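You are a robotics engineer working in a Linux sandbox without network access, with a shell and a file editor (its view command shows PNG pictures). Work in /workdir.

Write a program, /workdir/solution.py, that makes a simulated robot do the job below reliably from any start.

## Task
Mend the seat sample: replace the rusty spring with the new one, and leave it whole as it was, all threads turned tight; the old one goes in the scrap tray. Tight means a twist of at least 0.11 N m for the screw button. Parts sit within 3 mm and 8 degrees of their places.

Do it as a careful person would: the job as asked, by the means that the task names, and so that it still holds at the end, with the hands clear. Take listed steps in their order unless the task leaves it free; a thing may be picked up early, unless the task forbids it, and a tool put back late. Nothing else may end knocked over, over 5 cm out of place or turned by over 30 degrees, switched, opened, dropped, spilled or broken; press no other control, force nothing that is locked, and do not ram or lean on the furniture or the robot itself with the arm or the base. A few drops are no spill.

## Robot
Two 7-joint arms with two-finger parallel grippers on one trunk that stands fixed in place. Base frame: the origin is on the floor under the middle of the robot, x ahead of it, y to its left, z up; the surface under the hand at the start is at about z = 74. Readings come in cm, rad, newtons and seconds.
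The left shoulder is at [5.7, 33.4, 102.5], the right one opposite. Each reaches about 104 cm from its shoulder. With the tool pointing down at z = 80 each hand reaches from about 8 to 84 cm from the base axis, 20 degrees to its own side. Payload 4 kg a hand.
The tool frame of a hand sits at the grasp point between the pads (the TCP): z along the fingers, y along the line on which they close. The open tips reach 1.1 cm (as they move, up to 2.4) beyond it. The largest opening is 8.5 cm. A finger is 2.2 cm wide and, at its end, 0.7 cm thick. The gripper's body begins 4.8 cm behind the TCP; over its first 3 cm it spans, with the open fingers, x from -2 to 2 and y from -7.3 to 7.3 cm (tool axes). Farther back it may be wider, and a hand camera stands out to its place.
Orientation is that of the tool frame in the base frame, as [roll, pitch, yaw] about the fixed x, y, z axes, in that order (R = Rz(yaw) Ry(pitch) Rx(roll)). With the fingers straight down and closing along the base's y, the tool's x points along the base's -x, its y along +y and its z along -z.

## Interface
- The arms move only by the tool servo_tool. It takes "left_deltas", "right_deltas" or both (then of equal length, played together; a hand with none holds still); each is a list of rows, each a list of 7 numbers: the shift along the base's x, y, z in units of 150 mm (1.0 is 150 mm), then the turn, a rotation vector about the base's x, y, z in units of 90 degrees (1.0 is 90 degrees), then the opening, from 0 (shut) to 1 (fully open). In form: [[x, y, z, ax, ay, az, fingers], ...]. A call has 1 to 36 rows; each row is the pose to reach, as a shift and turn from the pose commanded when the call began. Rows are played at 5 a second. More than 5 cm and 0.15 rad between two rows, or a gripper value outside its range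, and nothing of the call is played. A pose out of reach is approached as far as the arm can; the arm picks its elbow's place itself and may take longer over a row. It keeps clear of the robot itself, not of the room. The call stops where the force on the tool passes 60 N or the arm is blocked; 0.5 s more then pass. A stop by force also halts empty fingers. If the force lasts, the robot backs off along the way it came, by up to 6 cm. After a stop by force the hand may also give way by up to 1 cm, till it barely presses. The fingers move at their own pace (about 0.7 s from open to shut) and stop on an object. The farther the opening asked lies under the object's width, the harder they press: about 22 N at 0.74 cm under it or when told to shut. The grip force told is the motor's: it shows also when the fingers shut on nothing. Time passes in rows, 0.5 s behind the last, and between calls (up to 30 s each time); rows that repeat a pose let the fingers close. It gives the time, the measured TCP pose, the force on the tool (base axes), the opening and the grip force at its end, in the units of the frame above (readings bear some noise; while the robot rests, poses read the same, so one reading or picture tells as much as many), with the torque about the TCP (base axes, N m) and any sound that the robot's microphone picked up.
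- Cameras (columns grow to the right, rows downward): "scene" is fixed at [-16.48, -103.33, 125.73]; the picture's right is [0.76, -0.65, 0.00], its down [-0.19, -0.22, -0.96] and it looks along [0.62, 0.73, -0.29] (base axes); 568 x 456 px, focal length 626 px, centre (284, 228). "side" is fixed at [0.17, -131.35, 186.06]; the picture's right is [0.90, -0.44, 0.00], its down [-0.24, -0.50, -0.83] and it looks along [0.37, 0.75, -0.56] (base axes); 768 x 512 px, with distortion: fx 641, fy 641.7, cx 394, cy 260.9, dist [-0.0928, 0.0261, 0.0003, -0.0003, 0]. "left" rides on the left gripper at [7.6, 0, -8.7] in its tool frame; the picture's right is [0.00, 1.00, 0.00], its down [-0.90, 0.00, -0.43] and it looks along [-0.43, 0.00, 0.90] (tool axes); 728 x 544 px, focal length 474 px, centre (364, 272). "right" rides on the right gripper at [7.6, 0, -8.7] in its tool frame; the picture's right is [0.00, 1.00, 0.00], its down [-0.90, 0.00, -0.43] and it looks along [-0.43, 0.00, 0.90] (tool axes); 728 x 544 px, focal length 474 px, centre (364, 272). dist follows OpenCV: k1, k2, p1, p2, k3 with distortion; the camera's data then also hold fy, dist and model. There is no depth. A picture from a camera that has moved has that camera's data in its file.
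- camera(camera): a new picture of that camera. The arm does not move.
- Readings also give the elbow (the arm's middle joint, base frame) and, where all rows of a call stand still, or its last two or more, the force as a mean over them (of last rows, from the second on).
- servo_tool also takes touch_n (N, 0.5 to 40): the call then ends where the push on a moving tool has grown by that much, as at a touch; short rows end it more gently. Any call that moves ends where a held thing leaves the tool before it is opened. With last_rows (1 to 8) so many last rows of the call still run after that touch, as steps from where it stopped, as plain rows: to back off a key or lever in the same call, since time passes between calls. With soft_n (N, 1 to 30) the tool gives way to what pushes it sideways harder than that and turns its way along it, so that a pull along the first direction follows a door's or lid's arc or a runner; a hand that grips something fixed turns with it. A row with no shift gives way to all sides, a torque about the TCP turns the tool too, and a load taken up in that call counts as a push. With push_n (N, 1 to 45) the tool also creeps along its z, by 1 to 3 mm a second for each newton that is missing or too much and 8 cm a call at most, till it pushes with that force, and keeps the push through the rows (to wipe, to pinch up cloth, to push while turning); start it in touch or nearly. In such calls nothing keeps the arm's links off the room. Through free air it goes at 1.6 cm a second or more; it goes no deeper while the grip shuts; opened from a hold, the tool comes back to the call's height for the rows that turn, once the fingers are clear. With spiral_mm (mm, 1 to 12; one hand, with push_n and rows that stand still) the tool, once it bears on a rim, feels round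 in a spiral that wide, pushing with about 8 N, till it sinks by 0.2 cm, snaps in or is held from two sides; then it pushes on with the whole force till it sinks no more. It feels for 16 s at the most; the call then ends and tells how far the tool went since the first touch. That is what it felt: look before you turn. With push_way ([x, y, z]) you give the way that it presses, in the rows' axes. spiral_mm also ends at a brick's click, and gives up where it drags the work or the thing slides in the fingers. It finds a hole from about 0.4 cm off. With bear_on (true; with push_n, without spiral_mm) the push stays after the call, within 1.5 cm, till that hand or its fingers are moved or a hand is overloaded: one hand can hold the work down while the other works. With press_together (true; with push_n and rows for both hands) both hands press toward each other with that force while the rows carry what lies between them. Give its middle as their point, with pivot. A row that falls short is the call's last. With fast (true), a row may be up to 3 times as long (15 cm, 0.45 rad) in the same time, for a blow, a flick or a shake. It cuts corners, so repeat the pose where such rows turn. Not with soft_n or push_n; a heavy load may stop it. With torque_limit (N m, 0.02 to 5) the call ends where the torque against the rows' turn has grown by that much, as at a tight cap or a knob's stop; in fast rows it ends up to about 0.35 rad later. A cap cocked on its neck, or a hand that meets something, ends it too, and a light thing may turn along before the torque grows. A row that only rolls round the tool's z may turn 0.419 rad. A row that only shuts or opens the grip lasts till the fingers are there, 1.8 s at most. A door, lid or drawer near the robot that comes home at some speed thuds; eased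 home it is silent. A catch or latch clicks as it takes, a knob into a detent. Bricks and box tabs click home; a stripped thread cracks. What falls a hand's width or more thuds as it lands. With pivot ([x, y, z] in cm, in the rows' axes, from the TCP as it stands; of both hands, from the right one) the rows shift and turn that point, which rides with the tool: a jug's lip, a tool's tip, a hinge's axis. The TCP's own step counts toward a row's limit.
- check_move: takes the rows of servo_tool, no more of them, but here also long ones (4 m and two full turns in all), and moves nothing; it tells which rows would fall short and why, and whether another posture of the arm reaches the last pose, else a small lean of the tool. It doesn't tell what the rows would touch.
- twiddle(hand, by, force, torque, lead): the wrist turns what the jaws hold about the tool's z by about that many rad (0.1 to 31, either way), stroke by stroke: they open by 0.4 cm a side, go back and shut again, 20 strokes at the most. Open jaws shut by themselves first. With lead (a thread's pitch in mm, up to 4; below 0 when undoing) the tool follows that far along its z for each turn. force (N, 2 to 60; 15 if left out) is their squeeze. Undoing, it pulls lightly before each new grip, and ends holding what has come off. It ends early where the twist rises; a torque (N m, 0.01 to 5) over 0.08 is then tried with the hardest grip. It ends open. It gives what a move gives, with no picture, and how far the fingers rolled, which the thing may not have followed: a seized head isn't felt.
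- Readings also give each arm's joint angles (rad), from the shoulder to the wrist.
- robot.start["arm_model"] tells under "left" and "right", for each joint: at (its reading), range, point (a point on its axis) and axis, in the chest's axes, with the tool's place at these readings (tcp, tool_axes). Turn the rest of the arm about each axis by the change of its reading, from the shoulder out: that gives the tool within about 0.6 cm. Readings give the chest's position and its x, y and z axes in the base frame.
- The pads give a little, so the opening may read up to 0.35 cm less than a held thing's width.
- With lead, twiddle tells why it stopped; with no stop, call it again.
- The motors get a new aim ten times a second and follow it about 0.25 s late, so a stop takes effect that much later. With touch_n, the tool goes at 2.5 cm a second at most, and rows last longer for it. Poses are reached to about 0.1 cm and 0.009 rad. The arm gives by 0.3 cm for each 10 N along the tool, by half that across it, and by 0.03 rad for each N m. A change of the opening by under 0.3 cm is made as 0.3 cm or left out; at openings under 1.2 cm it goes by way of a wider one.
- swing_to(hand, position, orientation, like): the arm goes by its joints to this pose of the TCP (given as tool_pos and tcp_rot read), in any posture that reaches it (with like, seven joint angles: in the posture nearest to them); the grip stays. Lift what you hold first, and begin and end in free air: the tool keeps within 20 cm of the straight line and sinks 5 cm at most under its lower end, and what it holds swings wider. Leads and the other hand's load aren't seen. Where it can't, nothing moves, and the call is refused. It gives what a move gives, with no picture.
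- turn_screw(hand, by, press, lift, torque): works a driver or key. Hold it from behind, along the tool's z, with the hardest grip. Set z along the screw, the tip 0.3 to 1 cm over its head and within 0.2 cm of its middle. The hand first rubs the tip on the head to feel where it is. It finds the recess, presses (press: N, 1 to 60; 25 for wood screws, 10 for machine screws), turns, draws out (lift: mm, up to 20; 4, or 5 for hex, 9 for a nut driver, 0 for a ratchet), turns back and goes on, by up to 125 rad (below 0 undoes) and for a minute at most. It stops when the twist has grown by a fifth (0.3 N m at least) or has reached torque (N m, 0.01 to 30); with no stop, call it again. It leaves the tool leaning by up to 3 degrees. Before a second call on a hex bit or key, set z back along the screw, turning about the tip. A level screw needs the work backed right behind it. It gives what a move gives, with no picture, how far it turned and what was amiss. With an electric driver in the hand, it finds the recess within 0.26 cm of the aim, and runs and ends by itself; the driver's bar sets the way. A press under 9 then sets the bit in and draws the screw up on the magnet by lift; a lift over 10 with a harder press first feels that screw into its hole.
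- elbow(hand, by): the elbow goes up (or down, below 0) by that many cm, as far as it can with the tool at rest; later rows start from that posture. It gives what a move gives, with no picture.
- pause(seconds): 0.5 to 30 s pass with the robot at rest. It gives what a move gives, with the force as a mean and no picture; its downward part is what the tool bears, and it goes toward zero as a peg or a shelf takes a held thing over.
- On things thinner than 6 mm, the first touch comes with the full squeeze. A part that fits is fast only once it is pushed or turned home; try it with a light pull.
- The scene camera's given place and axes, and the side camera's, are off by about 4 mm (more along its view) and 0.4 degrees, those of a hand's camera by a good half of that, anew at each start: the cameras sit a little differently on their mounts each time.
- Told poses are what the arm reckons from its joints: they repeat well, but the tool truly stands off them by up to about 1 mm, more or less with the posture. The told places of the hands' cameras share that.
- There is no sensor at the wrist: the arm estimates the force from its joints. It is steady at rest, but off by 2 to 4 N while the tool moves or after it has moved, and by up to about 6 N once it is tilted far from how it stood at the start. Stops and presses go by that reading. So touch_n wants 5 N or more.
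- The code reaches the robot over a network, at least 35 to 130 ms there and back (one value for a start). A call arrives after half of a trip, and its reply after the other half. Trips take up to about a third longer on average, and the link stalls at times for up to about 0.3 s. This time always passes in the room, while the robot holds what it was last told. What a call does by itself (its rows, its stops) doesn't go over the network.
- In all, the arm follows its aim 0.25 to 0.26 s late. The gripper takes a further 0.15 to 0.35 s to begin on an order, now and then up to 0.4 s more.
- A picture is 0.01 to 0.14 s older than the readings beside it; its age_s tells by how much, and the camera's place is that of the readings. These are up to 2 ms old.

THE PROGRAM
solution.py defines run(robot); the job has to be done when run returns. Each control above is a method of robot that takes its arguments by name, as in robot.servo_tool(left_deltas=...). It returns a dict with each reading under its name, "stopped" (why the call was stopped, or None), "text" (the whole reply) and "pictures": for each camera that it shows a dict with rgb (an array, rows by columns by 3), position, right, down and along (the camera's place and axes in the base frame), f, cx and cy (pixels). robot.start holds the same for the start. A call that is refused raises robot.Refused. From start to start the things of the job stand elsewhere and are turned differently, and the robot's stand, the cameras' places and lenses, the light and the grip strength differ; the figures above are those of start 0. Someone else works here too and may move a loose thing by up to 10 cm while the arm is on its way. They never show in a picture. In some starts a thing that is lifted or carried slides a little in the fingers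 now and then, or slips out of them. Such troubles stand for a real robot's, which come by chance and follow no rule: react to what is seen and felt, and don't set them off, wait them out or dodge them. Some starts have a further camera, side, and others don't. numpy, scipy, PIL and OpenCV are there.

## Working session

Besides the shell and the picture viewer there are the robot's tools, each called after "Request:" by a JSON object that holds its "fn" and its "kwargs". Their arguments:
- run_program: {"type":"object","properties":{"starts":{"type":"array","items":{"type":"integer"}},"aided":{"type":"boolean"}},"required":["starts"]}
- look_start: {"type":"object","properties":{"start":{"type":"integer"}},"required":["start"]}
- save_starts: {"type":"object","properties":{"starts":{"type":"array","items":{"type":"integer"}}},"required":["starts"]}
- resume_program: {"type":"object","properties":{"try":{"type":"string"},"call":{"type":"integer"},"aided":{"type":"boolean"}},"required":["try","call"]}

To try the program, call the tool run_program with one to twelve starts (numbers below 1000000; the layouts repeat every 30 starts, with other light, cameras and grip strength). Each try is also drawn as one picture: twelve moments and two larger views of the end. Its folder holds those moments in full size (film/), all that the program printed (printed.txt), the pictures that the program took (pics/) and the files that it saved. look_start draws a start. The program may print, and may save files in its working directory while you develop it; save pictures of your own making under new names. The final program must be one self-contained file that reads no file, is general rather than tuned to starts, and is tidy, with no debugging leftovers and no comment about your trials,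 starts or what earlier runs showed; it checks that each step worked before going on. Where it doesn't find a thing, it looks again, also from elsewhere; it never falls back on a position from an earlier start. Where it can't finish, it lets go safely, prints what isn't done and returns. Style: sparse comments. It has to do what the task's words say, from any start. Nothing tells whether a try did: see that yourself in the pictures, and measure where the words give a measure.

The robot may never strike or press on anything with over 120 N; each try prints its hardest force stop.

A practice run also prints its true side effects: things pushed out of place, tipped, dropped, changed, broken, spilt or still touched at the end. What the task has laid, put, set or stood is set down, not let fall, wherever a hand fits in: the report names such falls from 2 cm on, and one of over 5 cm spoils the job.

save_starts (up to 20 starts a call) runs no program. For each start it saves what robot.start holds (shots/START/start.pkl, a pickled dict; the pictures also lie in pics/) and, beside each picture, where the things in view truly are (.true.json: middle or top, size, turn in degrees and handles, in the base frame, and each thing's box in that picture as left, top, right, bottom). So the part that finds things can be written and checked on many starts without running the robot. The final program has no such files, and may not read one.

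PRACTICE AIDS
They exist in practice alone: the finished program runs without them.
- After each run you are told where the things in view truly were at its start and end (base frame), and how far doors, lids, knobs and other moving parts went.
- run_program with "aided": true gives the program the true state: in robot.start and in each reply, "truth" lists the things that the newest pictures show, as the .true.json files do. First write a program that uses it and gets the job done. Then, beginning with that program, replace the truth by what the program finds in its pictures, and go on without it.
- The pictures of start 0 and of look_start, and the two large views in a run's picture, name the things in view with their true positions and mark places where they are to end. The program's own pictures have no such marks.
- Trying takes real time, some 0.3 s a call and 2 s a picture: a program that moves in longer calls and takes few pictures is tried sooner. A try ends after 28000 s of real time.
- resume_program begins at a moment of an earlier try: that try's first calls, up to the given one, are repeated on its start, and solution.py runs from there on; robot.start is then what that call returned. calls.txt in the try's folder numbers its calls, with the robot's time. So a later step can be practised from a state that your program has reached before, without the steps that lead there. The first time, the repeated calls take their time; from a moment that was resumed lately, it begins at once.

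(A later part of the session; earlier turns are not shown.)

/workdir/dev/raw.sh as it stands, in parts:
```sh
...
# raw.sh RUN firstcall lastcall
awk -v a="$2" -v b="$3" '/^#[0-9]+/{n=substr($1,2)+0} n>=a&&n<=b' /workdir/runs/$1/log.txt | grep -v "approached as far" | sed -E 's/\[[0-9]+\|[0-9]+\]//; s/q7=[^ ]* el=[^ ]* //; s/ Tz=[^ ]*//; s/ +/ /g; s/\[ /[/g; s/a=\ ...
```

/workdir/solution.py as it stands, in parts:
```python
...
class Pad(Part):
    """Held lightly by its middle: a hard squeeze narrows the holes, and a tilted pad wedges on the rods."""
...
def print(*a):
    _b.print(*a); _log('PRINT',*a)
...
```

Request:
{"fn": "run_program", "kwargs": {"starts": [137,138,139,140,143,122,124,129,44,28], "aided": true}}

```text
start 137: the program ran to its end; ended at 1898 s after 1342 calls; force stops 0; side effects: none; picture: runs/033_start137/film.png
truly, at the start (base frame, cm): frame block middle [60.5, 21.3, 77.9], turned -90.0 degrees; frame block middle [60.5, -4.3, 77.9], turned -90.0 degrees; seat slat middle [60.5, 8.5, 80.1], turned -90.0 degrees; spring middle [60.5, 16.6, 83.2], turned -90.0 degrees; spring middle [50.0, 29.2, 77.0], turned 113.0 degrees; spring middle [60.5, 5.8, 83.2], turned -90.0 degrees; spring middle [60.5, 0.4, 83.2], turned -90.0 degrees; edge foam block middle [60.5, 21.3, 83.2], turned -90.0 degrees; edge foam block middle [60.5, -4.3, 83.2], turned -90.0 degrees; felt pad middle [60.5, 8.5, 86.8], turned -90.0 degrees; firm foam pad middle [60.5, 8.5, 88.3], turned -90.0 degrees; soft foam pad middle [60.5, 8.5, 90.0], turned -90.0 degrees; cover pad middle [60.5, 8.5, 91.7], turned -90.0 degrees; screw button middle [60.5, 21.3, 93.4], turned -90.0 degrees; screw button middle [60.5, -4.3, 93.4], turned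 -90.0 degrees; rusty spring middle [60.5, 11.2, 83.2], turned -90.0 degrees
truly, at the end (base frame, cm): frame block middle [60.5, 21.3, 77.9], turned -90.0 degrees; frame block middle [60.5, -4.3, 77.9], turned -90.0 degrees; seat slat middle [60.5, 8.5, 80.1], turned -90.0 degrees; spring middle [60.5, 16.6, 83.2], turned -90.0 degrees; spring middle [50.0, 29.2, 77.0], turned 113.0 degrees; spring middle [60.5, 5.8, 83.2], turned -90.0 degrees; spring middle [60.5, 0.4, 83.2], turned -90.0 degrees; edge foam block middle [60.6, 21.3, 83.2], turned -90.0 degrees; edge foam block middle [60.5, -4.3, 83.2], turned -90.0 degrees; felt pad middle [60.5, 8.5, 86.8], turned -90.0 degrees; firm foam pad middle [47.0, 7.0, 78.3], turned -90.0 degrees; soft foam pad middle [47.0, 7.0, 76.6], turned -90.0 degrees; cover pad middle [47.0, 7.1, 74.9], turned -90.0 degrees; screw button middle [60.9, 34.0, 74.9], turned -1.0 degrees; screw button middle [61.9, -17.9, 74.9], turned -43.0 degrees; rusty spring middle [60.5, 11.2, 83.2], turned -90.0 degrees

start 138: the program ran to its end; ended at 1043 s after 711 calls; force stops 0; side effects: seat firm is still touched; picture: runs/033_start138/film.png
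truly, at the start (base frame, cm): frame block middle [65.5, 21.3, 77.9], turned -90.0 degrees; frame block middle [65.5, -4.3, 77.9], turned -90.0 degrees; seat slat middle [65.5, 8.5, 80.1], turned -90.0 degrees; spring middle [65.5, 16.6, 83.2], turned -90.0 degrees; spring middle [52.1, 17.4, 77.0], turned 67.0 degrees; spring middle [65.5, 5.8, 83.2], turned -90.0 degrees; spring middle [65.5, 0.4, 83.2], turned -90.0 degrees; edge foam block middle [65.5, 21.3, 83.2], turned -90.0 degrees; edge foam block middle [65.5, -4.3, 83.2], turned -90.0 degrees; felt pad middle [65.5, 8.5, 86.8], turned -90.0 degrees; firm foam pad middle [65.5, 8.5, 88.3], turned -90.0 degrees; soft foam pad middle [65.5, 8.5, 90.0], turned -90.0 degrees; cover pad middle [65.5, 8.5, 91.7], turned -90.0 degrees; screw button middle [65.5, 21.3, 93.4], turned -90.0 degrees; screw button middle [65.5, -4.3, 93.4], turned -90.0 degrees; rusty spring middle [65.5, 11.2, 83.2], turned -90.0 degrees
truly, at the end (base frame, cm): frame block middle [65.5, 21.3, 77.9], turned -90.0 degrees; frame block middle [65.5, -4.3, 77.9], turned -90.0 degrees; seat slat middle [65.5, 8.5, 80.1], turned -90.0 degrees; spring middle [65.5, 16.6, 83.2], turned -90.0 degrees; spring middle [52.1, 17.4, 77.0], turned 67.0 degrees; spring middle [65.5, 5.8, 83.2], turned -90.0 degrees; spring middle [65.5, 0.4, 83.2], turned -90.0 degrees; edge foam block middle [65.5, 21.3, 83.2], turned -90.0 degrees; edge foam block middle [65.5, -4.3, 83.2], turned -90.0 degrees; felt pad middle [65.5, 8.5, 86.8], turned -90.0 degrees; firm foam pad middle [65.5, 8.3, 94.0], turned -89.0 degrees; soft foam pad middle [73.3, 34.1, 76.6], turned 165.0 degrees; cover pad middle [73.0, 34.2, 74.9], turned 165.0 degrees;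 screw button middle [49.9, 32.1, 74.9], turned -3.0 degrees; screw button middle [66.0, -16.9, 74.9], turned -45.0 degrees; rusty spring middle [65.5, 11.2, 83.2], turned -90.0 degrees
Trying to put back the firm foam pad: the left hand met something on its way
Trying to put back the firm foam pad: there is no room to put the firm foam pad down
Trying to put back the firm foam pad: there is no room to put the firm foam pad down
Trying to put back the firm foam pad: there is no room to put the firm foam pad down
Trying to put back the firm foam pad: there is no room to put the firm foam pad down
Trying to put back the firm foam pad: there is no room to put the firm foam pad down
Trying to put back the firm foam pad: there is no room to put the firm foam pad down
Trying to put back the firm foam pad: there is no room to put the firm foam pad down

start 139: the program ran to its end; ended at 2147 s after 1436 calls; force stops 0; side effects: none; picture: runs/033_start139/film.png
truly, at the start (base frame, cm): frame block middle [60.5, 21.3, 77.9], turned -90.0 degrees; frame block middle [60.5, -4.3, 77.9], turned -90.0 degrees; seat slat middle [60.5, 8.5, 80.1], turned -90.0 degrees; spring middle [60.5, 16.6, 83.2], turned -90.0 degrees; spring middle [43.6, 19.3, 77.0], turned 129.0 degrees; spring middle [60.5, 5.8, 83.2], turned -90.0 degrees; spring middle [60.5, 0.4, 83.2], turned -90.0 degrees; edge foam block middle [60.5, 21.3, 83.2], turned -90.0 degrees; edge foam block middle [60.5, -4.3, 83.2], turned -90.0 degrees; felt pad middle [60.5, 8.5, 86.8], turned -90.0 degrees; firm foam pad middle [60.5, 8.5, 88.3], turned -90.0 degrees; soft foam pad middle [60.5, 8.5, 90.0], turned -90.0 degrees; cover pad middle [60.5, 8.5, 91.7], turned -90.0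 degrees; screw button middle [60.5, 21.3, 93.4], turned -90.0 degrees; screw button middle [60.5, -4.3, 93.4], turned -90.0 degrees; rusty spring middle [60.5, 11.2, 83.2], turned -90.0 degrees
truly, at the end (base frame, cm): frame block middle [60.5, 21.3, 77.9], turned -90.0 degrees; frame block middle [60.5, -4.3, 77.9], turned -90.0 degrees; seat slat middle [60.5, 8.5, 80.1], turned -90.0 degrees; spring middle [60.5, 16.6, 83.2], turned -90.0 degrees; spring middle [43.6, 19.3, 77.0], turned 129.0 degrees; spring middle [60.5, 5.8, 83.2], turned -90.0 degrees; spring middle [60.5, 0.4, 83.2], turned -90.0 degrees; edge foam block middle [60.5, 21.4, 83.2], turned -90.0 degrees; edge foam block middle [60.5, -4.3, 83.2], turned -90.0 degrees; felt pad middle [60.5, 8.5, 86.8], turned -90.0 degrees; firm foam pad middle [60.2, 35.0, 78.3], turned -180.0 degrees; soft foam pad middle [60.2, 35.0, 76.6], turned 180.0 degrees; cover pad middle [60.2, 35.0, 74.9], turned 180.0 degrees; screw button middle [74.0, 22.1, 74.9], turned -30.0 degrees; screw button middle [61.0, -16.9, 74.9], turned -43.0 degrees; rusty spring middle [60.5, 11.2, 83.2], turned -90.0 degrees

start 140: the program ran to its end; ended at 2011 s after 1401 calls; force stops 0; side effects: seat felt is still touched; picture: runs/033_start140/film.png
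truly, at the start (base frame, cm): frame block middle [60.5, 21.3, 77.9], turned -90.0 degrees; frame block middle [60.5, -4.3, 77.9], turned -90.0 degrees; seat slat middle [60.5, 8.5, 80.1], turned -90.0 degrees; spring middle [60.5, 16.6, 83.2], turned -90.0 degrees; spring middle [47.7, 19.4, 77.0], turned -122.0 degrees; spring middle [60.5, 5.8, 83.2], turned -90.0 degrees; spring middle [60.5, 0.4, 83.2], turned -90.0 degrees; edge foam block middle [60.5, 21.3, 83.2], turned -90.0 degrees; edge foam block middle [60.5, -4.3, 83.2], turned -90.0 degrees; felt pad middle [60.5, 8.5, 86.8], turned -90.0 degrees; firm foam pad middle [60.5, 8.5, 88.3], turned -90.0 degrees; soft foam pad middle [60.5, 8.5, 90.0], turned -90.0 degrees; cover pad middle [60.5, 8.5, 91.7], turned -90.0 degrees; screw button middle [60.5, 21.3, 93.4], turned -90.0 degrees; screw button middle [60.5, -4.3, 93.4], turned -90.0 degrees; rusty spring middle [60.5, 11.2, 83.2], turned -90.0 degrees
truly, at the end (base frame, cm): frame block middle [62.1, 23.8, 78.6], turned -106.0 degrees; frame block middle [55.0, -0.8, 78.6], turned -106.0 degrees; seat slat middle [58.9, 11.4, 80.9], turned -106.0 degrees; spring middle [61.6, 19.0, 83.8], turned -106.0 degrees; spring middle [47.7, 19.4, 77.0], turned -122.0 degrees; spring middle [58.6, 8.7, 83.9], turned -106.0 degrees; spring middle [57.1, 3.5, 83.9], turned -106.0 degrees; edge foam block middle [62.9, 23.6, 83.9], turned -106.0 degrees; edge foam block middle [55.8, -1.0, 83.9], turned -106.0 degrees; felt pad middle [58.0, 10.7, 96.1], turned -94.0 degrees; firm foam pad middle [74.0, 22.0, 78.3], turned -90.0 degrees; soft foam pad middle [74.0, 22.1, 76.6], turned -90.0 degrees; cover pad middle [74.1, 22.0, 74.9], turned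 -90.0 degrees; screw button middle [59.9, 34.0, 74.9], turned -2.0 degrees; screw button middle [61.9, -18.0, 74.9], turned -43.0 degrees; rusty spring middle [60.1, 13.9, 83.8], turned -106.0 degrees
Trying to put back the felt pad: the left hand met something on its way
Trying to put back the felt pad: the left hand met something on its way
Trying to put back the felt pad: the left hand met something on its way
Trying to put back the felt pad: the left hand met something on its way
Trying to put back the felt pad: the left hand met something on its way
Trying to put back the felt pad: the left hand met something on its way
Trying to put back the felt pad: the left hand met something on its way
Trying to put back the felt pad: the left hand met something on its way

start 143: the program ran to its end; ended at 2089 s after 1486 calls; force stops 0; side effects: none; picture: runs/033_start143/film.png
truly, at the start (base frame, cm): frame block middle [60.5, 21.3, 77.9], turned -90.0 degrees; frame block middle [60.5, -4.3, 77.9], turned -90.0 degrees; seat slat middle [60.5, 8.5, 80.1], turned -90.0 degrees; spring middle [60.5, 16.6, 83.2], turned -90.0 degrees; spring middle [57.8, 35.0, 77.0], turned 144.0 degrees; spring middle [60.5, 5.8, 83.2], turned -90.0 degrees; spring middle [60.5, 0.4, 83.2], turned -90.0 degrees; edge foam block middle [60.5, 21.3, 83.2], turned -90.0 degrees; edge foam block middle [60.5, -4.3, 83.2], turned -90.0 degrees; felt pad middle [60.5, 8.5, 86.8], turned -90.0 degrees; firm foam pad middle [60.5, 8.5, 88.3], turned -90.0 degrees; soft foam pad middle [60.5, 8.5, 90.0], turned -90.0 degrees; cover pad middle [60.5, 8.5, 91.7], turned -90.0 degrees; screw button middle [60.5, 21.3, 93.4], turned -90.0 degrees; screw button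 middle [60.5, -4.3, 93.4], turned -90.0 degrees; rusty spring middle [60.5, 11.2, 83.2], turned -90.0 degrees
truly, at the end (base frame, cm): frame block middle [60.5, 21.3, 77.9], turned -90.0 degrees; frame block middle [60.5, -4.3, 77.9], turned -90.0 degrees; seat slat middle [60.5, 8.5, 80.1], turned -90.0 degrees; spring middle [60.5, 16.6, 83.2], turned -90.0 degrees; spring middle [57.8, 35.0, 77.0], turned 144.0 degrees; spring middle [60.5, 5.8, 83.2], turned -90.0 degrees; spring middle [60.5, 0.4, 83.2], turned -90.0 degrees; edge foam block middle [60.4, 21.3, 83.2], turned -90.0 degrees; edge foam block middle [60.5, -4.3, 83.2], turned -90.0 degrees; felt pad middle [60.5, 8.5, 86.8], turned -90.0 degrees; firm foam pad middle [47.1, 9.0, 78.3], turned -90.0 degrees; soft foam pad middle [47.1, 9.0, 76.6], turned -90.0 degrees; cover pad middle [47.1, 9.0, 74.9], turned -90.0 degrees; screw button middle [74.1, 18.1, 74.9], turned -32.0 degrees; screw button middle [60.9, -18.0, 74.9], turned -43.0 degrees; rusty spring middle [60.5, 11.2, 83.2], turned -90.0 degrees
Trying to put back the firm foam pad: the firm foam pad is not in the hand

start 122: the program ran to its end; ended at 484 s after 263 calls; force stops 0; side effects: none; picture: runs/033_start122/film.png
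truly, at the start (base frame, cm): frame block middle [55.5, 26.3, 77.9], turned -90.0 degrees; frame block middle [55.5, 0.7, 77.9], turned -90.0 degrees; seat slat middle [55.5, 13.5, 80.1], turned -90.0 degrees; spring middle [55.5, 21.6, 83.2], turned -90.0 degrees; spring middle [40.5, 35.1, 77.0], turned 51.0 degrees; spring middle [55.5, 10.8, 83.2], turned -90.0 degrees; spring middle [55.5, 5.4, 83.2], turned -90.0 degrees; edge foam block middle [55.5, 26.3, 83.2], turned -90.0 degrees; edge foam block middle [55.5, 0.7, 83.2], turned -90.0 degrees; felt pad middle [55.5, 13.5, 86.8], turned -90.0 degrees; firm foam pad middle [55.5, 13.5, 88.3], turned -90.0 degrees; soft foam pad middle [55.5, 13.5, 90.0], turned -90.0 degrees; cover pad middle [55.5, 13.5, 91.7], turned -90.0 degrees; screw button middle [55.5, 26.3, 93.4], turned -90.0 degrees; screw button middle [55.5, 0.7, 93.4], turned -90.0 degrees; rusty spring middle [55.5, 16.2, 83.2], turned -90.0 degrees
truly, at the end (base frame, cm): frame block middle [55.5, 26.3, 77.9], turned -90.0 degrees; frame block middle [55.5, 0.7, 77.9], turned -90.0 degrees; seat slat middle [55.5, 13.5, 80.1], turned -90.0 degrees; spring middle [55.5, 21.6, 83.2], turned -90.0 degrees; spring middle [40.5, 35.1, 77.0], turned 51.0 degrees; spring middle [55.5, 10.8, 83.2], turned -90.0 degrees; spring middle [55.5, 5.4, 83.2], turned -90.0 degrees; edge foam block middle [55.5, 26.3, 83.2], turned -90.0 degrees; edge foam block middle [55.5, 0.7, 83.2], turned -90.0 degrees; felt pad middle [55.5, 13.5, 86.8], turned -90.0 degrees; firm foam pad middle [55.5, 13.5, 88.3], turned -90.0 degrees; soft foam pad middle [55.5, 13.5, 90.0], turned -90.0 degrees; cover pad middle [42.0, 13.0, 74.9], turned -90.0 degrees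; screw button middle [53.0, 39.0, 74.9], turned -5.0 degrees; screw button middle [55.9, -12.0, 74.9], turned 49.0 degrees; rusty spring middle [55.5, 16.2, 83.2], turned -90.0 degrees
try: EXPERIMENT(job) if EXPERIMENT else job.work()
         ~~~~~~~~~~^^^^^
  File "solution.py", line 1956, in EXPERIMENT
    if arm.load or not job.seated(pad):
                       ~~~~~~~~~~^^^^^
  File "solution.py", line 1711, in seated
    return pad in self.fitted and hole_heights(pad.pose).max() < self.height(pad.level + 0.3)
                                  ~~~~~~~~~~~~^^^^^^^^^^
  File "solution.py", line 1032, in hole_heights
    return pose(box((ROD_AT, -ROD_AT), (0,), (0,)))[:, 2]
           ~~~~^^^^^^^^^^^^^^^^^^^^^^^^^^^^^^^^^^^^
TypeError: 'NoneType' object is not callable

start 124: the program ran to its end; ended at 2010 s after 1364 calls; force stops 0; side effects: none; picture: runs/033_start124/film.png
truly, at the start (base frame, cm): frame block middle [60.5, 21.3, 77.9], turned -90.0 degrees; frame block middle [60.5, -4.3, 77.9], turned -90.0 degrees; seat slat middle [60.5, 8.5, 80.1], turned -90.0 degrees; spring middle [60.5, 16.6, 83.2], turned -90.0 degrees; spring middle [53.8, 34.9, 77.0], turned -165.0 degrees; spring middle [60.5, 5.8, 83.2], turned -90.0 degrees; spring middle [60.5, 0.4, 83.2], turned -90.0 degrees; edge foam block middle [60.5, 21.3, 83.2], turned -90.0 degrees; edge foam block middle [60.5, -4.3, 83.2], turned -90.0 degrees; felt pad middle [60.5, 8.5, 86.8], turned -90.0 degrees; firm foam pad middle [60.5, 8.5, 88.3], turned -90.0 degrees; soft foam pad middle [60.5, 8.5, 90.0], turned -90.0 degrees; cover pad middle [60.5, 8.5, 91.7], turned -90.0 degrees; screw button middle [60.5, 21.3, 93.4], turned -90.0 degrees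; screw button middle [60.5, -4.3, 93.4], turned -90.0 degrees; rusty spring middle [60.5, 11.2, 83.2], turned -90.0 degrees
truly, at the end (base frame, cm): frame block middle [60.5, 21.3, 77.9], turned -90.0 degrees; frame block middle [60.5, -4.3, 77.9], turned -90.0 degrees; seat slat middle [60.5, 8.5, 80.1], turned -90.0 degrees; spring middle [60.5, 16.6, 83.2], turned -90.0 degrees; spring middle [53.8, 34.9, 77.0], turned -165.0 degrees; spring middle [60.5, 5.8, 83.2], turned -90.0 degrees; spring middle [60.5, 0.4, 83.2], turned -90.0 degrees; edge foam block middle [60.6, 21.3, 83.2], turned -90.0 degrees; edge foam block middle [60.5, -4.3, 83.2], turned -90.0 degrees; felt pad middle [60.5, 8.5, 86.8], turned -90.0 degrees; firm foam pad middle [47.0, 8.9, 78.3], turned -90.0 degrees; soft foam pad middle [47.1, 9.0, 76.6], turned -90.0 degrees; cover pad middle [47.0, 9.0, 74.9], turned -90.0 degrees; screw button middle [73.0, 27.0, 74.9], turned -7.0 degrees; screw button middle [60.9, -17.0, 74.9], turned -44.0 degrees; rusty spring middle [60.5, 11.2, 83.2], turned -90.0 degrees

start 129: the program ran to its end; ended at 510 s after 298 calls; force stops 0; side effects: none; picture: runs/033_start129/film.png
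truly, at the start (base frame, cm): frame block middle [60.5, 21.3, 77.9], turned -90.0 degrees; frame block middle [60.5, -4.3, 77.9], turned -90.0 degrees; seat slat middle [60.5, 8.5, 80.1], turned -90.0 degrees; spring middle [60.5, 16.6, 83.2], turned -90.0 degrees; spring middle [48.1, 7.4, 77.0], turned 60.0 degrees; spring middle [60.5, 5.8, 83.2], turned -90.0 degrees; spring middle [60.5, 0.4, 83.2], turned -90.0 degrees; edge foam block middle [60.5, 21.3, 83.2], turned -90.0 degrees; edge foam block middle [60.5, -4.3, 83.2], turned -90.0 degrees; felt pad middle [60.5, 8.5, 86.8], turned -90.0 degrees; firm foam pad middle [60.5, 8.5, 88.3], turned -90.0 degrees; soft foam pad middle [60.5, 8.5, 90.0], turned -90.0 degrees; cover pad middle [60.5, 8.5, 91.7], turned -90.0 degrees; screw button middle [60.5, 21.3, 93.4], turned -90.0 degrees; screw button middle [60.5, -4.3, 93.4], turned -90.0 degrees; rusty spring middle [60.5, 11.2, 83.2], turned -90.0 degrees
truly, at the end (base frame, cm): frame block middle [60.5, 21.3, 77.9], turned -90.0 degrees; frame block middle [60.5, -4.3, 77.9], turned -90.0 degrees; seat slat middle [60.5, 8.5, 80.1], turned -90.0 degrees; spring middle [60.5, 16.6, 83.2], turned -90.0 degrees; spring middle [48.1, 7.4, 77.0], turned 60.0 degrees; spring middle [60.5, 5.8, 83.2], turned -90.0 degrees; spring middle [60.5, 0.4, 83.2], turned -90.0 degrees; edge foam block middle [60.5, 21.3, 83.2], turned -90.0 degrees; edge foam block middle [60.5, -4.3, 83.2], turned -90.0 degrees; felt pad middle [60.5, 8.5, 86.8], turned -90.0 degrees; firm foam pad middle [60.5, 8.5, 88.3], turned -90.0 degrees; soft foam pad middle [60.5, 8.5, 90.0], turned -90.0 degrees; cover pad middle [74.0, 22.1, 74.9], turned -90.0 degrees; screw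 button middle [59.9, 34.0, 74.9], turned -2.0 degrees; screw button middle [60.8, -17.0, 74.9], turned -46.0 degrees; rusty spring middle [60.5, 11.2, 83.2], turned -90.0 degrees
try: EXPERIMENT(job) if EXPERIMENT else job.work()
         ~~~~~~~~~~^^^^^
  File "solution.py", line 1956, in EXPERIMENT
    if arm.load or not job.seated(pad):
                       ~~~~~~~~~~^^^^^
  File "solution.py", line 1711, in seated
    return pad in self.fitted and hole_heights(pad.pose).max() < self.height(pad.level + 0.3)
                                  ~~~~~~~~~~~~^^^^^^^^^^
  File "solution.py", line 1032, in hole_heights
    return pose(box((ROD_AT, -ROD_AT), (0,), (0,)))[:, 2]
           ~~~~^^^^^^^^^^^^^^^^^^^^^^^^^^^^^^^^^^^^
TypeError: 'NoneType' object is not callable

start 44: the program ran to its end; ended at 2081 s after 1437 calls; force stops 0; side effects: none; picture: runs/033_start44/film.png
truly, at the start (base frame, cm): frame block middle [60.5, 21.3, 77.9], turned -90.0 degrees; frame block middle [60.5, -4.3, 77.9], turned -90.0 degrees; seat slat middle [60.5, 8.5, 80.1], turned -90.0 degrees; spring middle [60.5, 16.6, 83.2], turned -90.0 degrees; spring middle [49.8, 25.4, 77.0], turned 148.0 degrees; spring middle [60.5, 5.8, 83.2], turned -90.0 degrees; spring middle [60.5, 0.4, 83.2], turned -90.0 degrees; edge foam block middle [60.5, 21.3, 83.2], turned -90.0 degrees; edge foam block middle [60.5, -4.3, 83.2], turned -90.0 degrees; felt pad middle [60.5, 8.5, 86.8], turned -90.0 degrees; firm foam pad middle [60.5, 8.5, 88.3], turned -90.0 degrees; soft foam pad middle [60.5, 8.5, 90.0], turned -90.0 degrees; cover pad middle [60.5, 8.5, 91.7], turned -90.0 degrees; screw button middle [60.5, 21.3, 93.4], turned -90.0 degrees; screw button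 middle [60.5, -4.3, 93.4], turned -90.0 degrees; rusty spring middle [60.5, 11.2, 83.2], turned -90.0 degrees
truly, at the end (base frame, cm): frame block middle [60.5, 21.3, 77.9], turned -90.0 degrees; frame block middle [60.5, -4.3, 77.9], turned -90.0 degrees; seat slat middle [60.5, 8.5, 80.1], turned -90.0 degrees; spring middle [60.5, 16.6, 83.2], turned -90.0 degrees; spring middle [49.8, 25.4, 77.0], turned 148.0 degrees; spring middle [60.5, 5.8, 83.2], turned -90.0 degrees; spring middle [60.5, 0.4, 83.2], turned -90.0 degrees; edge foam block middle [60.5, 21.3, 83.2], turned -90.0 degrees; edge foam block middle [60.5, -4.3, 83.2], turned -90.0 degrees; felt pad middle [60.5, 8.4, 86.8], turned -90.0 degrees; firm foam pad middle [74.0, 25.7, 78.3], turned -89.0 degrees; soft foam pad middle [74.0, 25.7, 76.6], turned -90.0 degrees; cover pad middle [74.0, 25.9, 74.9], turned -89.0 degrees; screw button middle [60.9, 33.9, 74.9], turned -132.0 degrees; screw button middle [62.0, -17.0, 74.9], turned -43.0 degrees; rusty spring middle [60.5, 11.2, 83.2], turned -90.0 degrees

start 28: the program ran to its end; ended at 1240 s after 845 calls; force stops 0; side effects: none; picture: runs/033_start28/film.png
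truly, at the start (base frame, cm): frame block middle [60.5, 31.3, 77.9], turned -90.0 degrees; frame block middle [60.5, 5.7, 77.9], turned -90.0 degrees; seat slat middle [60.5, 18.5, 80.1], turned -90.0 degrees; spring middle [60.5, 26.6, 83.2], turned -90.0 degrees; spring middle [52.0, 41.1, 77.0], turned -50.0 degrees; spring middle [60.5, 15.8, 83.2], turned -90.0 degrees; spring middle [60.5, 10.4, 83.2], turned -90.0 degrees; edge foam block middle [60.5, 31.3, 83.2], turned -90.0 degrees; edge foam block middle [60.5, 5.7, 83.2], turned -90.0 degrees; felt pad middle [60.5, 18.5, 86.8], turned -90.0 degrees; firm foam pad middle [60.5, 18.5, 88.3], turned -90.0 degrees; soft foam pad middle [60.5, 18.5, 90.0], turned -90.0 degrees; cover pad middle [60.5, 18.5, 91.7], turned -90.0 degrees; screw button middle [60.5, 31.3, 93.4], turned -90.0 degrees; screw button middle [60.5, 5.7, 93.4], turned -90.0 degrees; rusty spring middle [60.5, 21.2, 83.2], turned -90.0 degrees
truly, at the end (base frame, cm): frame block middle [60.5, 31.3, 77.9], turned -90.0 degrees; frame block middle [60.5, 5.7, 77.9], turned -90.0 degrees; seat slat middle [60.5, 18.5, 80.1], turned -90.0 degrees; spring middle [60.5, 26.6, 83.2], turned -90.0 degrees; spring middle [52.0, 41.1, 77.0], turned -50.0 degrees; spring middle [60.5, 15.8, 83.2], turned -90.0 degrees; spring middle [60.5, 10.4, 83.2], turned -90.0 degrees; edge foam block middle [60.5, 31.3, 83.2], turned -90.0 degrees; edge foam block middle [60.4, 5.7, 83.2], turned -90.0 degrees; felt pad middle [60.4, 18.5, 86.8], turned -90.0 degrees; firm foam pad middle [60.5, 18.5, 88.3], turned -90.0 degrees; soft foam pad middle [47.0, 18.0, 76.6], turned -90.0 degrees; cover pad middle [47.1, 18.0, 74.9], turned -90.0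 degrees; screw button middle [45.0, 48.1, 74.9], turned -13.0 degrees; screw button middle [60.9, -7.0, 74.9], turned 41.0 degrees; rusty spring middle [60.5, 21.2, 83.2], turned -90.0 degrees
try: EXPERIMENT(job) if EXPERIMENT else job.work()
         ~~~~~~~~~~^^^^^
  File "solution.py", line 1956, in EXPERIMENT
    if arm.load or not job.seated(pad):
                       ~~~~~~~~~~^^^^^
  File "solution.py", line 1711, in seated
    return pad in self.fitted and hole_heights(pad.pose).max() < self.height(pad.level + 0.3)
                                  ~~~~~~~~~~~~^^^^^^^^^^
  File "solution.py", line 1032, in hole_heights
    return pose(box((ROD_AT, -ROD_AT), (0,), (0,)))[:, 2]
           ~~~~^^^^^^^^^^^^^^^^^^^^^^^^^^^^^^^^^^^^
TypeError: 'NoneType' object is not callable
```

```bash
cd /workdir && cp dev/final_031.py solution.py
cat > dev/cy.py <<'E'
import sys,glob,numpy as np,collections
T=collections.defaultdict(list)
for d in sorted(glob.glob('/workdir/runs/'+sys.argv[1]+'_*')):
    for i,l in enumerate(open(d+'/log.txt')):
        if l.startswith('CYCLE'):
            a=l.split(); T[a[3],a[2]].append((a[4],*map(float,a[5:])))
            if a[4]!='ok': print(d.split('start')[1],i+1,l.strip())
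for k,v in sorted(T.items()):
    x=np.array([r[1:] for r in v]); print(k,len(v),dict(collections.Counter(r[0] for r in v)),'retries',x[:,1].mean().round(2),'d>1:',(x[:,2]>1).sum(),'pitch mean',x[:,3].mean().round(1),'>6:',(x[:,3]>6).sum(),'slip',x[:,4].mean().round(2))
E
python3 dev/cy.py 033
```

```text
122 429 CYCLE soft 0 dn lost 2 0 0.12 1.1 0.20
124 1362 CYCLE firm 1 up stuck 6 4 1.90 4.3 0.28
129 492 CYCLE soft 0 up lost 1 0 0.11 0.5 0.18
137 2029 CYCLE felt 1 up stuck 7 4 1.92 4.3 0.12
138 742 CYCLE soft 1 up stuck 2 1 0.21 0.2 1.11
138 765 CYCLE soft 0 up stuck 1 0 0.26 0.6 0.70
138 1116 CYCLE firm 1 up stuck 1 0 0.00 0.1 0.59
138 1296 CYCLE firm 1 up stuck 7 0 3.83 8.3 0.74
139 1636 CYCLE firm 1 up stuck 11 0 7.20 16.5 0.26
139 2216 CYCLE felt 1 up stuck 8 5 1.95 4.7 0.12
140 2692 CYCLE felt 1 up stuck 13 5 5.98 13.4 -0.33
143 1632 CYCLE firm 1 up other 11 0 5.63 12.7 0.24
28 1602 CYCLE firm 1 dn lost 2 0 0.26 0.3 -0.02
('dn', '0') 42 {'lost': 1, 'ok': 41} retries 0.02 d>1: 0 pitch mean 1.9 >6: 2 slip 0.2
('dn', '1') 36 {'ok': 35, 'lost': 1} retries 0.03 d>1: 0 pitch mean 1.5 >6: 1 slip 0.17
('dn', '2') 43 {'ok': 43} retries 0.02 d>1: 1 pitch mean 2.3 >6: 2 slip 0.23
('up', '0') 44 {'ok': 42, 'lost': 1, 'stuck': 1} retries 1.32 d>1: 2 pitch mean 1.5 >6: 2 slip 0.21
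('up', '1') 45 {'ok': 36, 'stuck': 8, 'other': 1} retries 0.67 d>1: 11 pitch mean 2.3 >6: 4 slip 0.21
('up', '2') 43 {'ok': 43} retries 0.51 d>1: 6 pitch mean 2.1 >6: 1 slip 0.22
```

```bash
cd /workdir && sed -n 2640,2730p runs/033_start140/log.txt | grep -v -E 'pic left|fit_held|     T ' | sed -E 's/\[[0-9]+\|[0-9]+\]//; s/ q7=\S+ el=\S+//; s/Tz=\S+//; s/touch_n/t/' | cut -c1-175 | head -64
```

```text
     stiff to 19.90 size 0.05 lag [ 2.51 -3.47]
#1366 l n=8 d=[ 0.17  0.09 -2.97] a=[-0.   -0.01  0.01] o=4.7 {'t': 12.0} -> [60.65  8.79 94.35] h=1.57 F=[-4.3, -3.8, 7.1]  w=4.93 gf=5.9 
     H felt pad [-0.07 -0.07  2.05] tilt 8 CHANGED
     stiff to 16.43 size 0.05 lag [ 2.76 -0.53]
#1368 l n=18 d=[-0.16 -0.33  2.35] a=[ 0.01  0.01 -0.  ] o=4.7 {'t': 12.0} -> [60.59  8.54 95.45] h=1.57 F=[-1.1, 0.4, -3.0]  w=5.54 gf=27.4 STOP
     ~ stopped in row 18 (left hand): the force on the tool changed by as much as was asked; the commanded pose now lies on the row's line, as far along as the tool got
     H felt pad [-0.15  0.02  1.95] tilt 13 CHANGED
     stiff to 19.90 size 0.08 lag [ 1.78 -3.78]
#1370 l n=8 d=[-0.1  -0.05 -2.77] a=[-0. -0. -0.] o=4.7 {'t': 12.0} -> [60.47  8.49 93.33] h=1.57 F=[-1.3, 2.7, 7.0]  w=4.9 gf=5.4 
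     H felt pad [0.1  0.03 1.53] tilt 9 CHANGED
     stiff to 16.12 size 0.05 lag [ 3.03 -1.02]
#1372 l n=30 d=[0.02 0.08 2.78] a=[-0.01  0.    0.  ] o=4.7 {'t': 12.0} -> [60.44  8.43 93.99] h=1.58 F=[-0.1, 0.8, -2.5]  w=5.51 gf=22.8 STOP
     ~ stopped in row 19 (left hand): the force on the tool changed by as much as was asked; the commanded pose now lies on the row's line, as far along as the tool got
     stiff to 19.90 size 0.12 lag [ 0.64 -4.77]
#1374 l n=8 d=[ 0.05  0.15 -2.69] a=[ 0.   -0.   -0.01] o=4.7 {'t': 12.0} -> [60.52  8.53 93.3 ] h=1.57 F=[-0.4, -2.0, -1.6]  w=4.9 gf=5.2 STOP
     ~ stopped in row 6 (left hand): the force on the tool changed by as much as was asked; the commanded pose now lies on the row's line, as far along as the tool got
     stiff to 15.13 size 0.05 lag [ 4.2  -0.03]
#1376 l n=36 d=[-0.03  0.06  2.7 ] a=[-0.  0.  0.] o=4.7 {'t': 12.0} -> [60.38  8.43 94.18] h=1.58 F=[-0.5, 1.2, -4.3]  w=5.51 gf=24.0 STOP
     ~ stopped in row 25 (left hand): the force on the tool changed by as much as was asked; the commanded pose now lies on the row's line, as far along as the tool got
     H felt pad [-0.03  0.03  1.28] tilt 13 CHANGED
     stiff to 19.90 size 0.2 lag [ 1.23 -4.62]
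#1378 l n=8 d=[ 0.11  0.18 -2.91] a=[ 0.   -0.01 -0.01] o=4.7 {'t': 12.0} -> [60.53  8.59 93.15] h=1.56 F=[-1.0, -0.2, -1.1]  w=4.82 gf=4.7 STOP
     ~ stopped in row 7 (left hand): the force on the tool changed by as much as was asked; the commanded pose now lies on the row's line, as far along as the tool got
     stiff to 15.28 size 0.05 lag [ 4.12 -0.19]
CYCLE felt 1 up stuck 13 5 5.98 13.4 -0.33
PRINT the felt pad sticks on the rods
==== step 9 put back the felt pad at call 1379
#1380 l n=8 d=[-0.04  0.26  1.32] a=[-0.17 -0.    0.01] o=4.7 {'t': 12.0} -> [60.38  8.72 93.85] h=1.57 F=[-0.5, -5.9, -9.8]  w=5.51 gf=23.5 
     ease felt to 18.60 size 0.05 lag [ 2.3  -3.52] slip -0.41 pitch 21.6 gf 23.5
#1382 l n=8 d=[0.11 0.39 1.82] a=[-0.23 -0.01 -0.  ] o=4.7 {'t': 12.0} -> [60.41  9.11 94.18] h=1.58 F=[-1.8, -6.2, -14.6]  w=5.51 gf=30.3 STOP
     ~ stopped in row 8 (left hand): the force on the tool changed by as much as was asked; the commanded pose now lies on the row's line, as far along as the tool got
     ease felt to 19.90 size 0.05 lag [ 1.74 -4.66] slip -0.43 pitch 34.7 gf 30.3
#1384 l n=5 d=[0. 0. 2.] a=[0. 0. 0.] o=4.7 {'t': 12.0} -> [60.39  9.11 94.39] h=1.58 F=[-0.8, -4.2, -17.9]  w=5.51 gf=30.3 STOP
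     ~ stopped in row 5 (left hand): the force on the tool changed by as much as was asked; the commanded pose now lies on the row's line, as far along as the tool got
#1385 l n=4 d=[0.02 0.   1.79] a=[-0.01 -0.01  0.  ] o=4.7 {'t': 12.0} -> [60.31  9.55 95.14] h=1.58 F=[-1.3, -2.6, -23.6]  w=5.51 gf=30.2 
     parking felt pad [74.02 21.9  79.17] h=90.02 tilt=0.00 awkward=True
#1386 l n=2 d=[0.   0.   5.55] a=[ 0.23 -0.02  0.  ] o=4.7  -> [60.14  9.78 95.4 ] h=1.60 F=[-1.6, 2.7, -18.7]  w=5.47 gf=29.9 STOP
     ~ stopped in row 2 (left hand): the arm was blocked; the commanded pose is now the measured one
     H felt pad [-0.13 -0.03  1.33] tilt 18 CHANGED
#1387 l n=3 d=[ 0.17 -0.23  8.07] a=[ 0.11 -0.09 -0.01] o=4.7  -> [60.    9.71 95.51] h=1.58 F=[-0.7, 1.4, -17.2]  w=5.51 gf=30.2 STOP
     ~ stopped in row 3 (left hand): the arm was blocked; the commanded pose is now the measured one
PRINT Trying to put back the felt pad: the left hand met something on its way
     parking felt pad [74.02 21.9  79.17] h=90.02 tilt=0.00 awkward=True
#1388 l n=3 d=[0.   0.   7.96] a=[ 0. -0. -0.] o=4.7  -> [60.    9.79 95.7 ] h=1.58 F=[-1.5, 2.4, -16.7]  w=5.51 gf=30.7 STOP
```

```bash
cd /workdir && sed -n 1275,1335p runs/033_start138/log.txt | grep -v -E 'pic left|     T ' | sed -E 's/\[[0-9]+\|[0-9]+\]//; s/ q7=\S+ el=\S+//; s/Tz=\S+//; s/touch_n/t/' | cut -c1-165 | head -44
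```

```text
     fit_held firm foam pad hold=[0.07 0.   2.5 ] rot=[-0.    4.33  0.  ] world=[65.44  8.49 90.63] h=90.00 tilt=4.34 m=0.98 s=0.31
     stiff to 16.65 size 0.05 lag [ 0.88 -1.06]
#700 l n=12 d=[-0.   0.   0.8] a=[-0. -0. -0.] o=4.7 {'t': 12.0} -> [65.42  8.44 94.02] h=1.57 F=[0.0, -0.6, -0.1]  w=4.83 gf=2.6 
     fit_held firm foam pad hold=[0.09 0.   2.62] rot=[-0.    5.05  0.  ] world=[65.41  8.53 91.4 ] h=89.99 tilt=5.06 m=0.97 s=0.32
     stiff to 17.46 size 0.05 lag [ 0.99 -1.26]
#702 l n=12 d=[ 0.01 -0.01  0.94] a=[-0. -0. -0.] o=4.7 {'t': 12.0} -> [65.46  8.37 94.83] h=1.57 F=[0.2, -0.5, -3.6]  w=5.43 gf=16.5 
     H firm foam pad [0.02 0.05 1.73] tilt 8 CHANGED
     fit_held firm foam pad hold=[0.13 0.   2.59] rot=[-0.    8.01 -0.  ] world=[65.45  8.52 92.24] h=89.81 tilt=8.30 m=0.98 s=0.33
     stiff to 18.28 size 0.05 lag [ 1.75 -1.95]
#704 l n=12 d=[-0.    0.02  0.82] a=[-0. -0.  0.] o=4.7 {'t': 12.0} -> [65.46  8.36 95.53] h=1.57 F=[-2.2, -1.6, -5.3]  w=5.48 gf=23.0 
     H firm foam pad [0.03 0.04 2.23] tilt 9 CHANGED
     fit_held firm foam pad hold=[0.21 0.   3.08] rot=[-0.    8.32  0.  ] world=[65.47  8.58 92.45] h=89.80 tilt=8.60 m=0.98 s=0.36
     stiff to 19.09 size 0.05 lag [ 1.21 -2.62]
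CYCLE firm 1 up stuck 7 0 3.83 8.3 0.74
PRINT the firm foam pad sticks on the rods and slips in the fingers
==== step 10 put back the firm foam pad at call 705
#706 l n=8 d=[-0.    0.27  0.06] a=[-0.15  0.    0.  ] o=4.7 {'t': 12.0} -> [65.45  8.65 95.89] h=1.57 F=[-1.2, -1.9, -1.7]  w=4.91 gf=4.5 
     H firm foam pad [0.18 0.06 2.9 ] tilt 7 CHANGED
     fit_held firm foam pad hold=[0.43 0.   3.81] rot=[-0.   15.68 -0.  ] world=[65.44  8.51 92.06] h=89.76 tilt=7.20 m=0.94 s=0.50
     ease firm to 18.60 size 0.05 lag [ 1.   -2.21] slip 1.49 pitch 15.7 gf 4.5
#708 l n=8 d=[-0.    0.38  1.96] a=[-0.13 -0.    0.  ] o=4.7 {'t': 12.0} -> [65.41  8.76 96.52] h=1.57 F=[-0.9, 0.5, -4.6]  w=5.48 gf=18.9 STOP
     ~ stopped in row 8 (left hand): the force on the tool changed by as much as was asked; the commanded pose now lies on the row's line, as far along as the tool g
     fit_held firm foam pad hold=[ 0.57 -0.    3.83] rot=[-0.   23.99 -0.  ] world=[65.39  8.35 92.67] h=89.90 tilt=9.38 m=0.92 s=0.55
     ease firm to 19.90 size 0.05 lag [ 0.79 -3.38] slip 1.56 pitch 24.0 gf 18.9
#710 l n=5 d=[0. 0. 2.] a=[0. 0. 0.] o=4.7 {'t': 12.0} -> [65.49  8.72 96.86] h=1.57 F=[-4.1, 4.8, -8.8]  w=5.48 gf=18.6 STOP
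     ~ stopped in row 5 (left hand): the force on the tool changed by as much as was asked; the commanded pose now lies on the row's line, as far along as the tool g
#711 l n=4 d=[-0.08  0.04  1.66] a=[ 0.01 -0.    0.  ] o=4.7 {'t': 12.0} -> [65.46  8.7  96.98] h=1.57 F=[-2.7, 4.9, -10.6]  w=5.48 gf=19.2 STOP
     ~ stopped in row 4 (left hand): the force on the tool changed by as much as was asked; the commanded pose now lies on the row's line, as far along as the tool g
     H firm foam pad [0.36 0.06 2.99] tilt 11 CHANGED
PRINT Trying to put back the firm foam pad: the left hand met something on its way
PRINT Trying to put back the firm foam pad: there is no room to put the firm foam pad down
PRINT Trying to put back the firm foam pad: there is no room to put the firm foam pad down
PRINT Trying to put back the firm foam pad: there is no room to put the firm foam pad down
PRINT Trying to put back the firm foam pad: there is no room to put the firm foam pad down
PRINT Trying to put back the firm foam pad: there is no room to put the firm foam pad down
PRINT Trying to put back the firm foam pad: there is no room to put the firm foam pad down
PRINT Trying to put back the firm foam pad: there is no room to put the firm foam pad down
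END 711 1043.3 1603.2706830501556
```

```bash
cd /workdir && for x in "122 429" "129 492" "28 1602" "138 765" "138 1116"; do set -- $x; echo "== $1"; sed -n "$(($2-16)),$2p" runs/033_start$1/log.txt | grep -v -E 'pic left|     T |fit_' | sed -E 's/\[[0-9]+\|[0-9]+\]//; s/ h=\S+ q7=\S+ el=\S+//; s/Tz=\S+//; s/\{.touch_n.: 12.0\}/t/; s/ a=\[[^]]*\]//; s/; the commanded.*//' | cut -c1-135 | tail -9; done
```

```text
== 122
#258 l n=1 d=[ 0.02  0.01 -0.31] o=4.7  -> [55.48 13.49 96.1 ] F=[2.6, -0.2, 0.3]  w=4.76 gf=3.2 
#259 l n=12 d=[ 0.01 -0.01 -0.78] o=4.7 t -> [55.48 13.46 95.4 ] F=[0.5, 0.3, 0.0]  w=4.76 gf=2.6 
     ease soft to 18.90 size 0.05 lag [ 0.11 -0.01] slip 0.15 pitch -1.1 gf 2.6
#261 l n=12 d=[ 0.01  0.   -0.56] o=4.7 t -> [55.5  13.43 94.83] F=[-0.9, 1.1, 2.2]  w=4.79 gf=2.8 
     ease soft to 18.35 size 0.05 lag [ 0.01 -0.07] slip 0.20 pitch -0.9 gf 2.8
#263 l n=36 d=[ 0.    0.02 -0.55] o=4.7 t -> [55.51 13.48 94.39] F=[-1.8, 0.4, 1.1]  w=4.76 gf=0.0 STOP
     ~ stopped in row 29 (left hand): the held thing left the tool
     H soft foam pad [-0.06  0.01  4.39] tilt 0 CHANGED
CYCLE soft 0 dn lost 2 0 0.12 1.1 0.20
== 129
#294 l n=1 d=[0. 0. 0.] o=4.7  -> [60.54  8.5  91.56] F=[-0.3, 0.1, 3.0]  w=4.84 gf=2.4 
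#295 l n=1 d=[0. 0. 0.] o=4.7  -> [60.54  8.5  91.56] F=[-0.3, 0.1, 3.0]  w=4.84 gf=2.9 
#296 l n=12 d=[-0.01 -0.02  0.74] o=4.7 t -> [60.57  8.45 92.26] F=[-0.9, 0.0, -0.9]  w=4.84 gf=2.4 
     H soft foam pad [ 0.06 -0.07  1.56] tilt 0 
     ease soft to 15.98 size 0.05 lag [-0.15 -0.27] slip 0.18 pitch 0.5 gf 2.4
#298 l n=12 d=[-0.01  0.02  0.97] o=4.7 t -> [60.53  8.48 93.24] F=[0.2, 0.3, -0.4]  w=4.75 gf=0.1 STOP
     ~ stopped in row 12 (left hand): the held thing left the tool
     H soft foam pad [ 0.03 -0.04  3.24] tilt 0 CHANGED
CYCLE soft 0 up lost 1 0 0.11 0.5 0.18
== 28
#839 l n=1 d=[ 0.    0.01 -1.91] o=4.7  -> [60.49 18.5  96.31] F=[-0.2, 0.8, -1.2]  w=4.85 gf=2.9 
#840 l n=1 d=[-0.01  0.   -0.31] o=4.7  -> [60.49 18.55 95.94] F=[-0.3, 1.1, -0.3]  w=4.85 gf=2.8 
#841 l n=12 d=[-0.01 -0.01 -0.79] o=4.7 t -> [60.46 18.48 95.17] F=[0.4, 0.3, -1.3]  w=4.85 gf=3.4 
     ease firm to 18.90 size 0.05 lag [ 0.05 -0.06] slip -0.02 pitch 0.1 gf 3.4
#843 l n=12 d=[ 0.    0.01 -0.55] o=4.7 t -> [60.45 18.48 94.62] F=[-1.3, 1.4, -1.4]  w=4.85 gf=2.8 
     ease firm to 18.35 size 0.05 lag [ 0.12 -0.13] slip -0.02 pitch 0.3 gf 2.8
#845 l n=36 d=[ 0.01  0.02 -0.6 ] o=4.7 t -> [60.5  18.47 94.05] F=[-0.3, 1.0, -1.5]  w=4.72 gf=0.0 
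     H firm foam pad [0.05 0.02 5.75] tilt 0 CHANGED
CYCLE firm 1 dn lost 2 0 0.26 0.3 -0.02
== 138
#434 l n=1 d=[0. 0. 0.] o=4.7  -> [65.46  8.38 91.72] F=[0.0, -1.4, 2.0]  w=4.91 gf=2.9 
#435 l n=1 d=[0. 0. 0.] o=4.7  -> [65.46  8.38 91.72] F=[0.0, -1.3, 1.9]  w=4.91 gf=2.9 
#436 l n=1 d=[0. 0. 0.] o=4.7  -> [65.46  8.38 91.72] F=[0.1, -1.4, 2.1]  w=4.89 gf=2.6 
#437 l n=1 d=[0. 0. 0.] o=4.7  -> [65.46  8.38 91.72] F=[0.0, -1.3, 2.2]  w=4.89 gf=3.0 
#438 l n=12 d=[-0.01  0.03  0.7 ] o=4.7 t -> [65.5   8.47 92.27] F=[-1.5, -1.3, -1.6]  w=5.0 gf=1.7 STOP
     ~ stopped in row 11 (left hand): the held thing left the tool
     H soft foam pad [0.13 0.01 2.17] tilt 0 
     ease soft to 15.98 size 0.05 lag [-0.7  -0.96] slip 0.70 pitch 0.6 gf 1.7
CYCLE soft 0 up stuck 1 0 0.26 0.6 0.70
== 138
#614 l n=1 d=[0. 0. 0.] o=4.7  -> [65.48  8.38 89.88] F=[-0.3, -0.8, 3.0]  w=4.91 gf=2.6 
#615 l n=1 d=[0. 0. 0.] o=4.7  -> [65.48  8.38 89.88] F=[-0.3, -0.7, 3.1]  w=4.89 gf=3.0 
#616 l n=1 d=[0. 0. 0.] o=4.7  -> [65.48  8.38 89.88] F=[0.0, -0.8, 3.0]  w=4.89 gf=3.1 
#617 l n=1 d=[0. 0. 0.] o=4.7  -> [65.48  8.38 89.88] F=[-0.3, -0.8, 2.9]  w=4.89 gf=2.6 
#618 l n=12 d=[0.   0.04 0.76] o=4.7 t -> [65.51  8.37 90.36] F=[0.4, -0.7, -1.1]  w=4.81 gf=2.5 STOP
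     ~ stopped in row 10 (left hand): the held thing left the tool
     H firm foam pad [ 0.13 -0.    2.06] tilt 0 
     stiff to 14.21 size 0.05 lag [-0.86 -0.86]
CYCLE firm 1 up stuck 1 0 0.00 0.1 0.59
```

```bash
cd /workdir && python3 - <<'E'
import re,glob,numpy as np,collections
C=collections.Counter();low=[];ex=[]
for d in sorted(glob.glob('/workdir/runs/033_*')):
    buf=[];g=None
    for l in open(d+'/log.txt'):
        m=re.match(r'\s+fit_held .* pad .* m=(\S+)',l)
        if m: mm=float(m[1])
        m=re.match(r'\s+inspect \[(.*?)\] h=(\S+)',l)
        if m: S=np.array(m[1].split(),float);Sh=float(m[2]);buf=[]
        m=re.match(r'\s+fit_between .* \[(.*?)\] h=(\S+) tilt',l)
        if m: g=(*(np.array(m[1].split(),float)-S)[:2],float(m[2])-Sh)
        m=re.match(r'\s+ease (\w+) to (\S+) size (\S+) lag \[(.*?)\]',l)
        if m: buf.append((float(m[2]),m[3],np.array(m[4].split(),float))); low.append(mm)
        if l.startswith('CYCLE'):
            a=l.split()
            if a[3]=='up' and a[2] in'02' and buf:
                lv=[]
                for level,s,lag in buf:
                    if not lv or level>lv[-1]+.5:
                        lv.append(level); C[len(lv),'n']+=1; C[len(lv),'pitch']+=abs(lag[0]-lag[1])>.5; C[len(lv),'slip']+=lag.mean()<-.27
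                k=next((b[2][0]-b[2][1] for b in buf if abs(b[2][0]-b[2][1])>.5),0); ex.append((*g,k))
            buf=[]
print([(k,C[k,'n'],int(C[k,'pitch']),int(C[k,'slip'])) for k in range(1,10)]); print('low matches',np.sort(low)[:6],len(low))
ex=np.array(ex); print('grasp offset lateral,along,yaw',ex[:,:3].mean(0).round(3),ex[:,:3].std(0).round(3)); print(ex[ex[:,3]!=0].round(2).tolist())
E
```

```text
[(1, 87, 3, 41), (2, 85, 10, 0), (3, 85, 5, 0), (4, 85, 6, 0), (5, 85, 7, 0), (6, 85, 2, 0), (7, 53, 2, 0), (8, 53, 0, 0), (9, 24, 0, 0)]
low matches [0.82 0.83 0.84 0.86 0.86 0.86] 1721
grasp offset lateral,along,yaw [-0.007 -0.024 -0.148] [0.026 0.052 0.176]
[[0.04, -0.09, 0.06, 1.35], [-0.04, -0.06, -0.14, -0.82], [-0.02, -0.06, 0.02, 0.66], [-0.03, -0.04, -0.1, 1.56], [0.04, -0.09, 0.07, 0.58], [0.01, 0.0, -0.12, 0.55], [-0.05, -0.08, -0.23, -0.59], [-0.01, -0.1, 0.04, 0.53], [0.0, -0.04, 0.0, 0.55], [0.02, -0.09, -0.03, 0.55], [0.03, -0.06, 0.0, 0.89], [0.03, -0.12, -0.22, 0.85], [-0.05, -0.07, -0.19, 1.05], [0.01, -0.16, -0.08, 1.7], [0.03, -0.07, 0.0, 0.52], [0.02, 0.01, -0.11, 0.6], [-0.04, -0.01, -0.18, 0.55], [0.04, -0.03, -0.16, -0.53], [0.02, -0.02, 0.03, 0.89], [0.02, -0.05, 0.03, 0.68], [0.0, -0.08, -0.18, 1.0], [-0.01, 0.0, -0.29, 0.52], [0.02, 0.01, -0.07, -1.71], [-0.01, -0.07, -0.43, -0.95], [-0.04, 0.08, -0.53, 0.66], [0.04, 0.1, -0.26, -2.17], [-0.02, -0.08, -0.25, 0.72], [0.01, 0.02, -0.28, 0.51]]
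```

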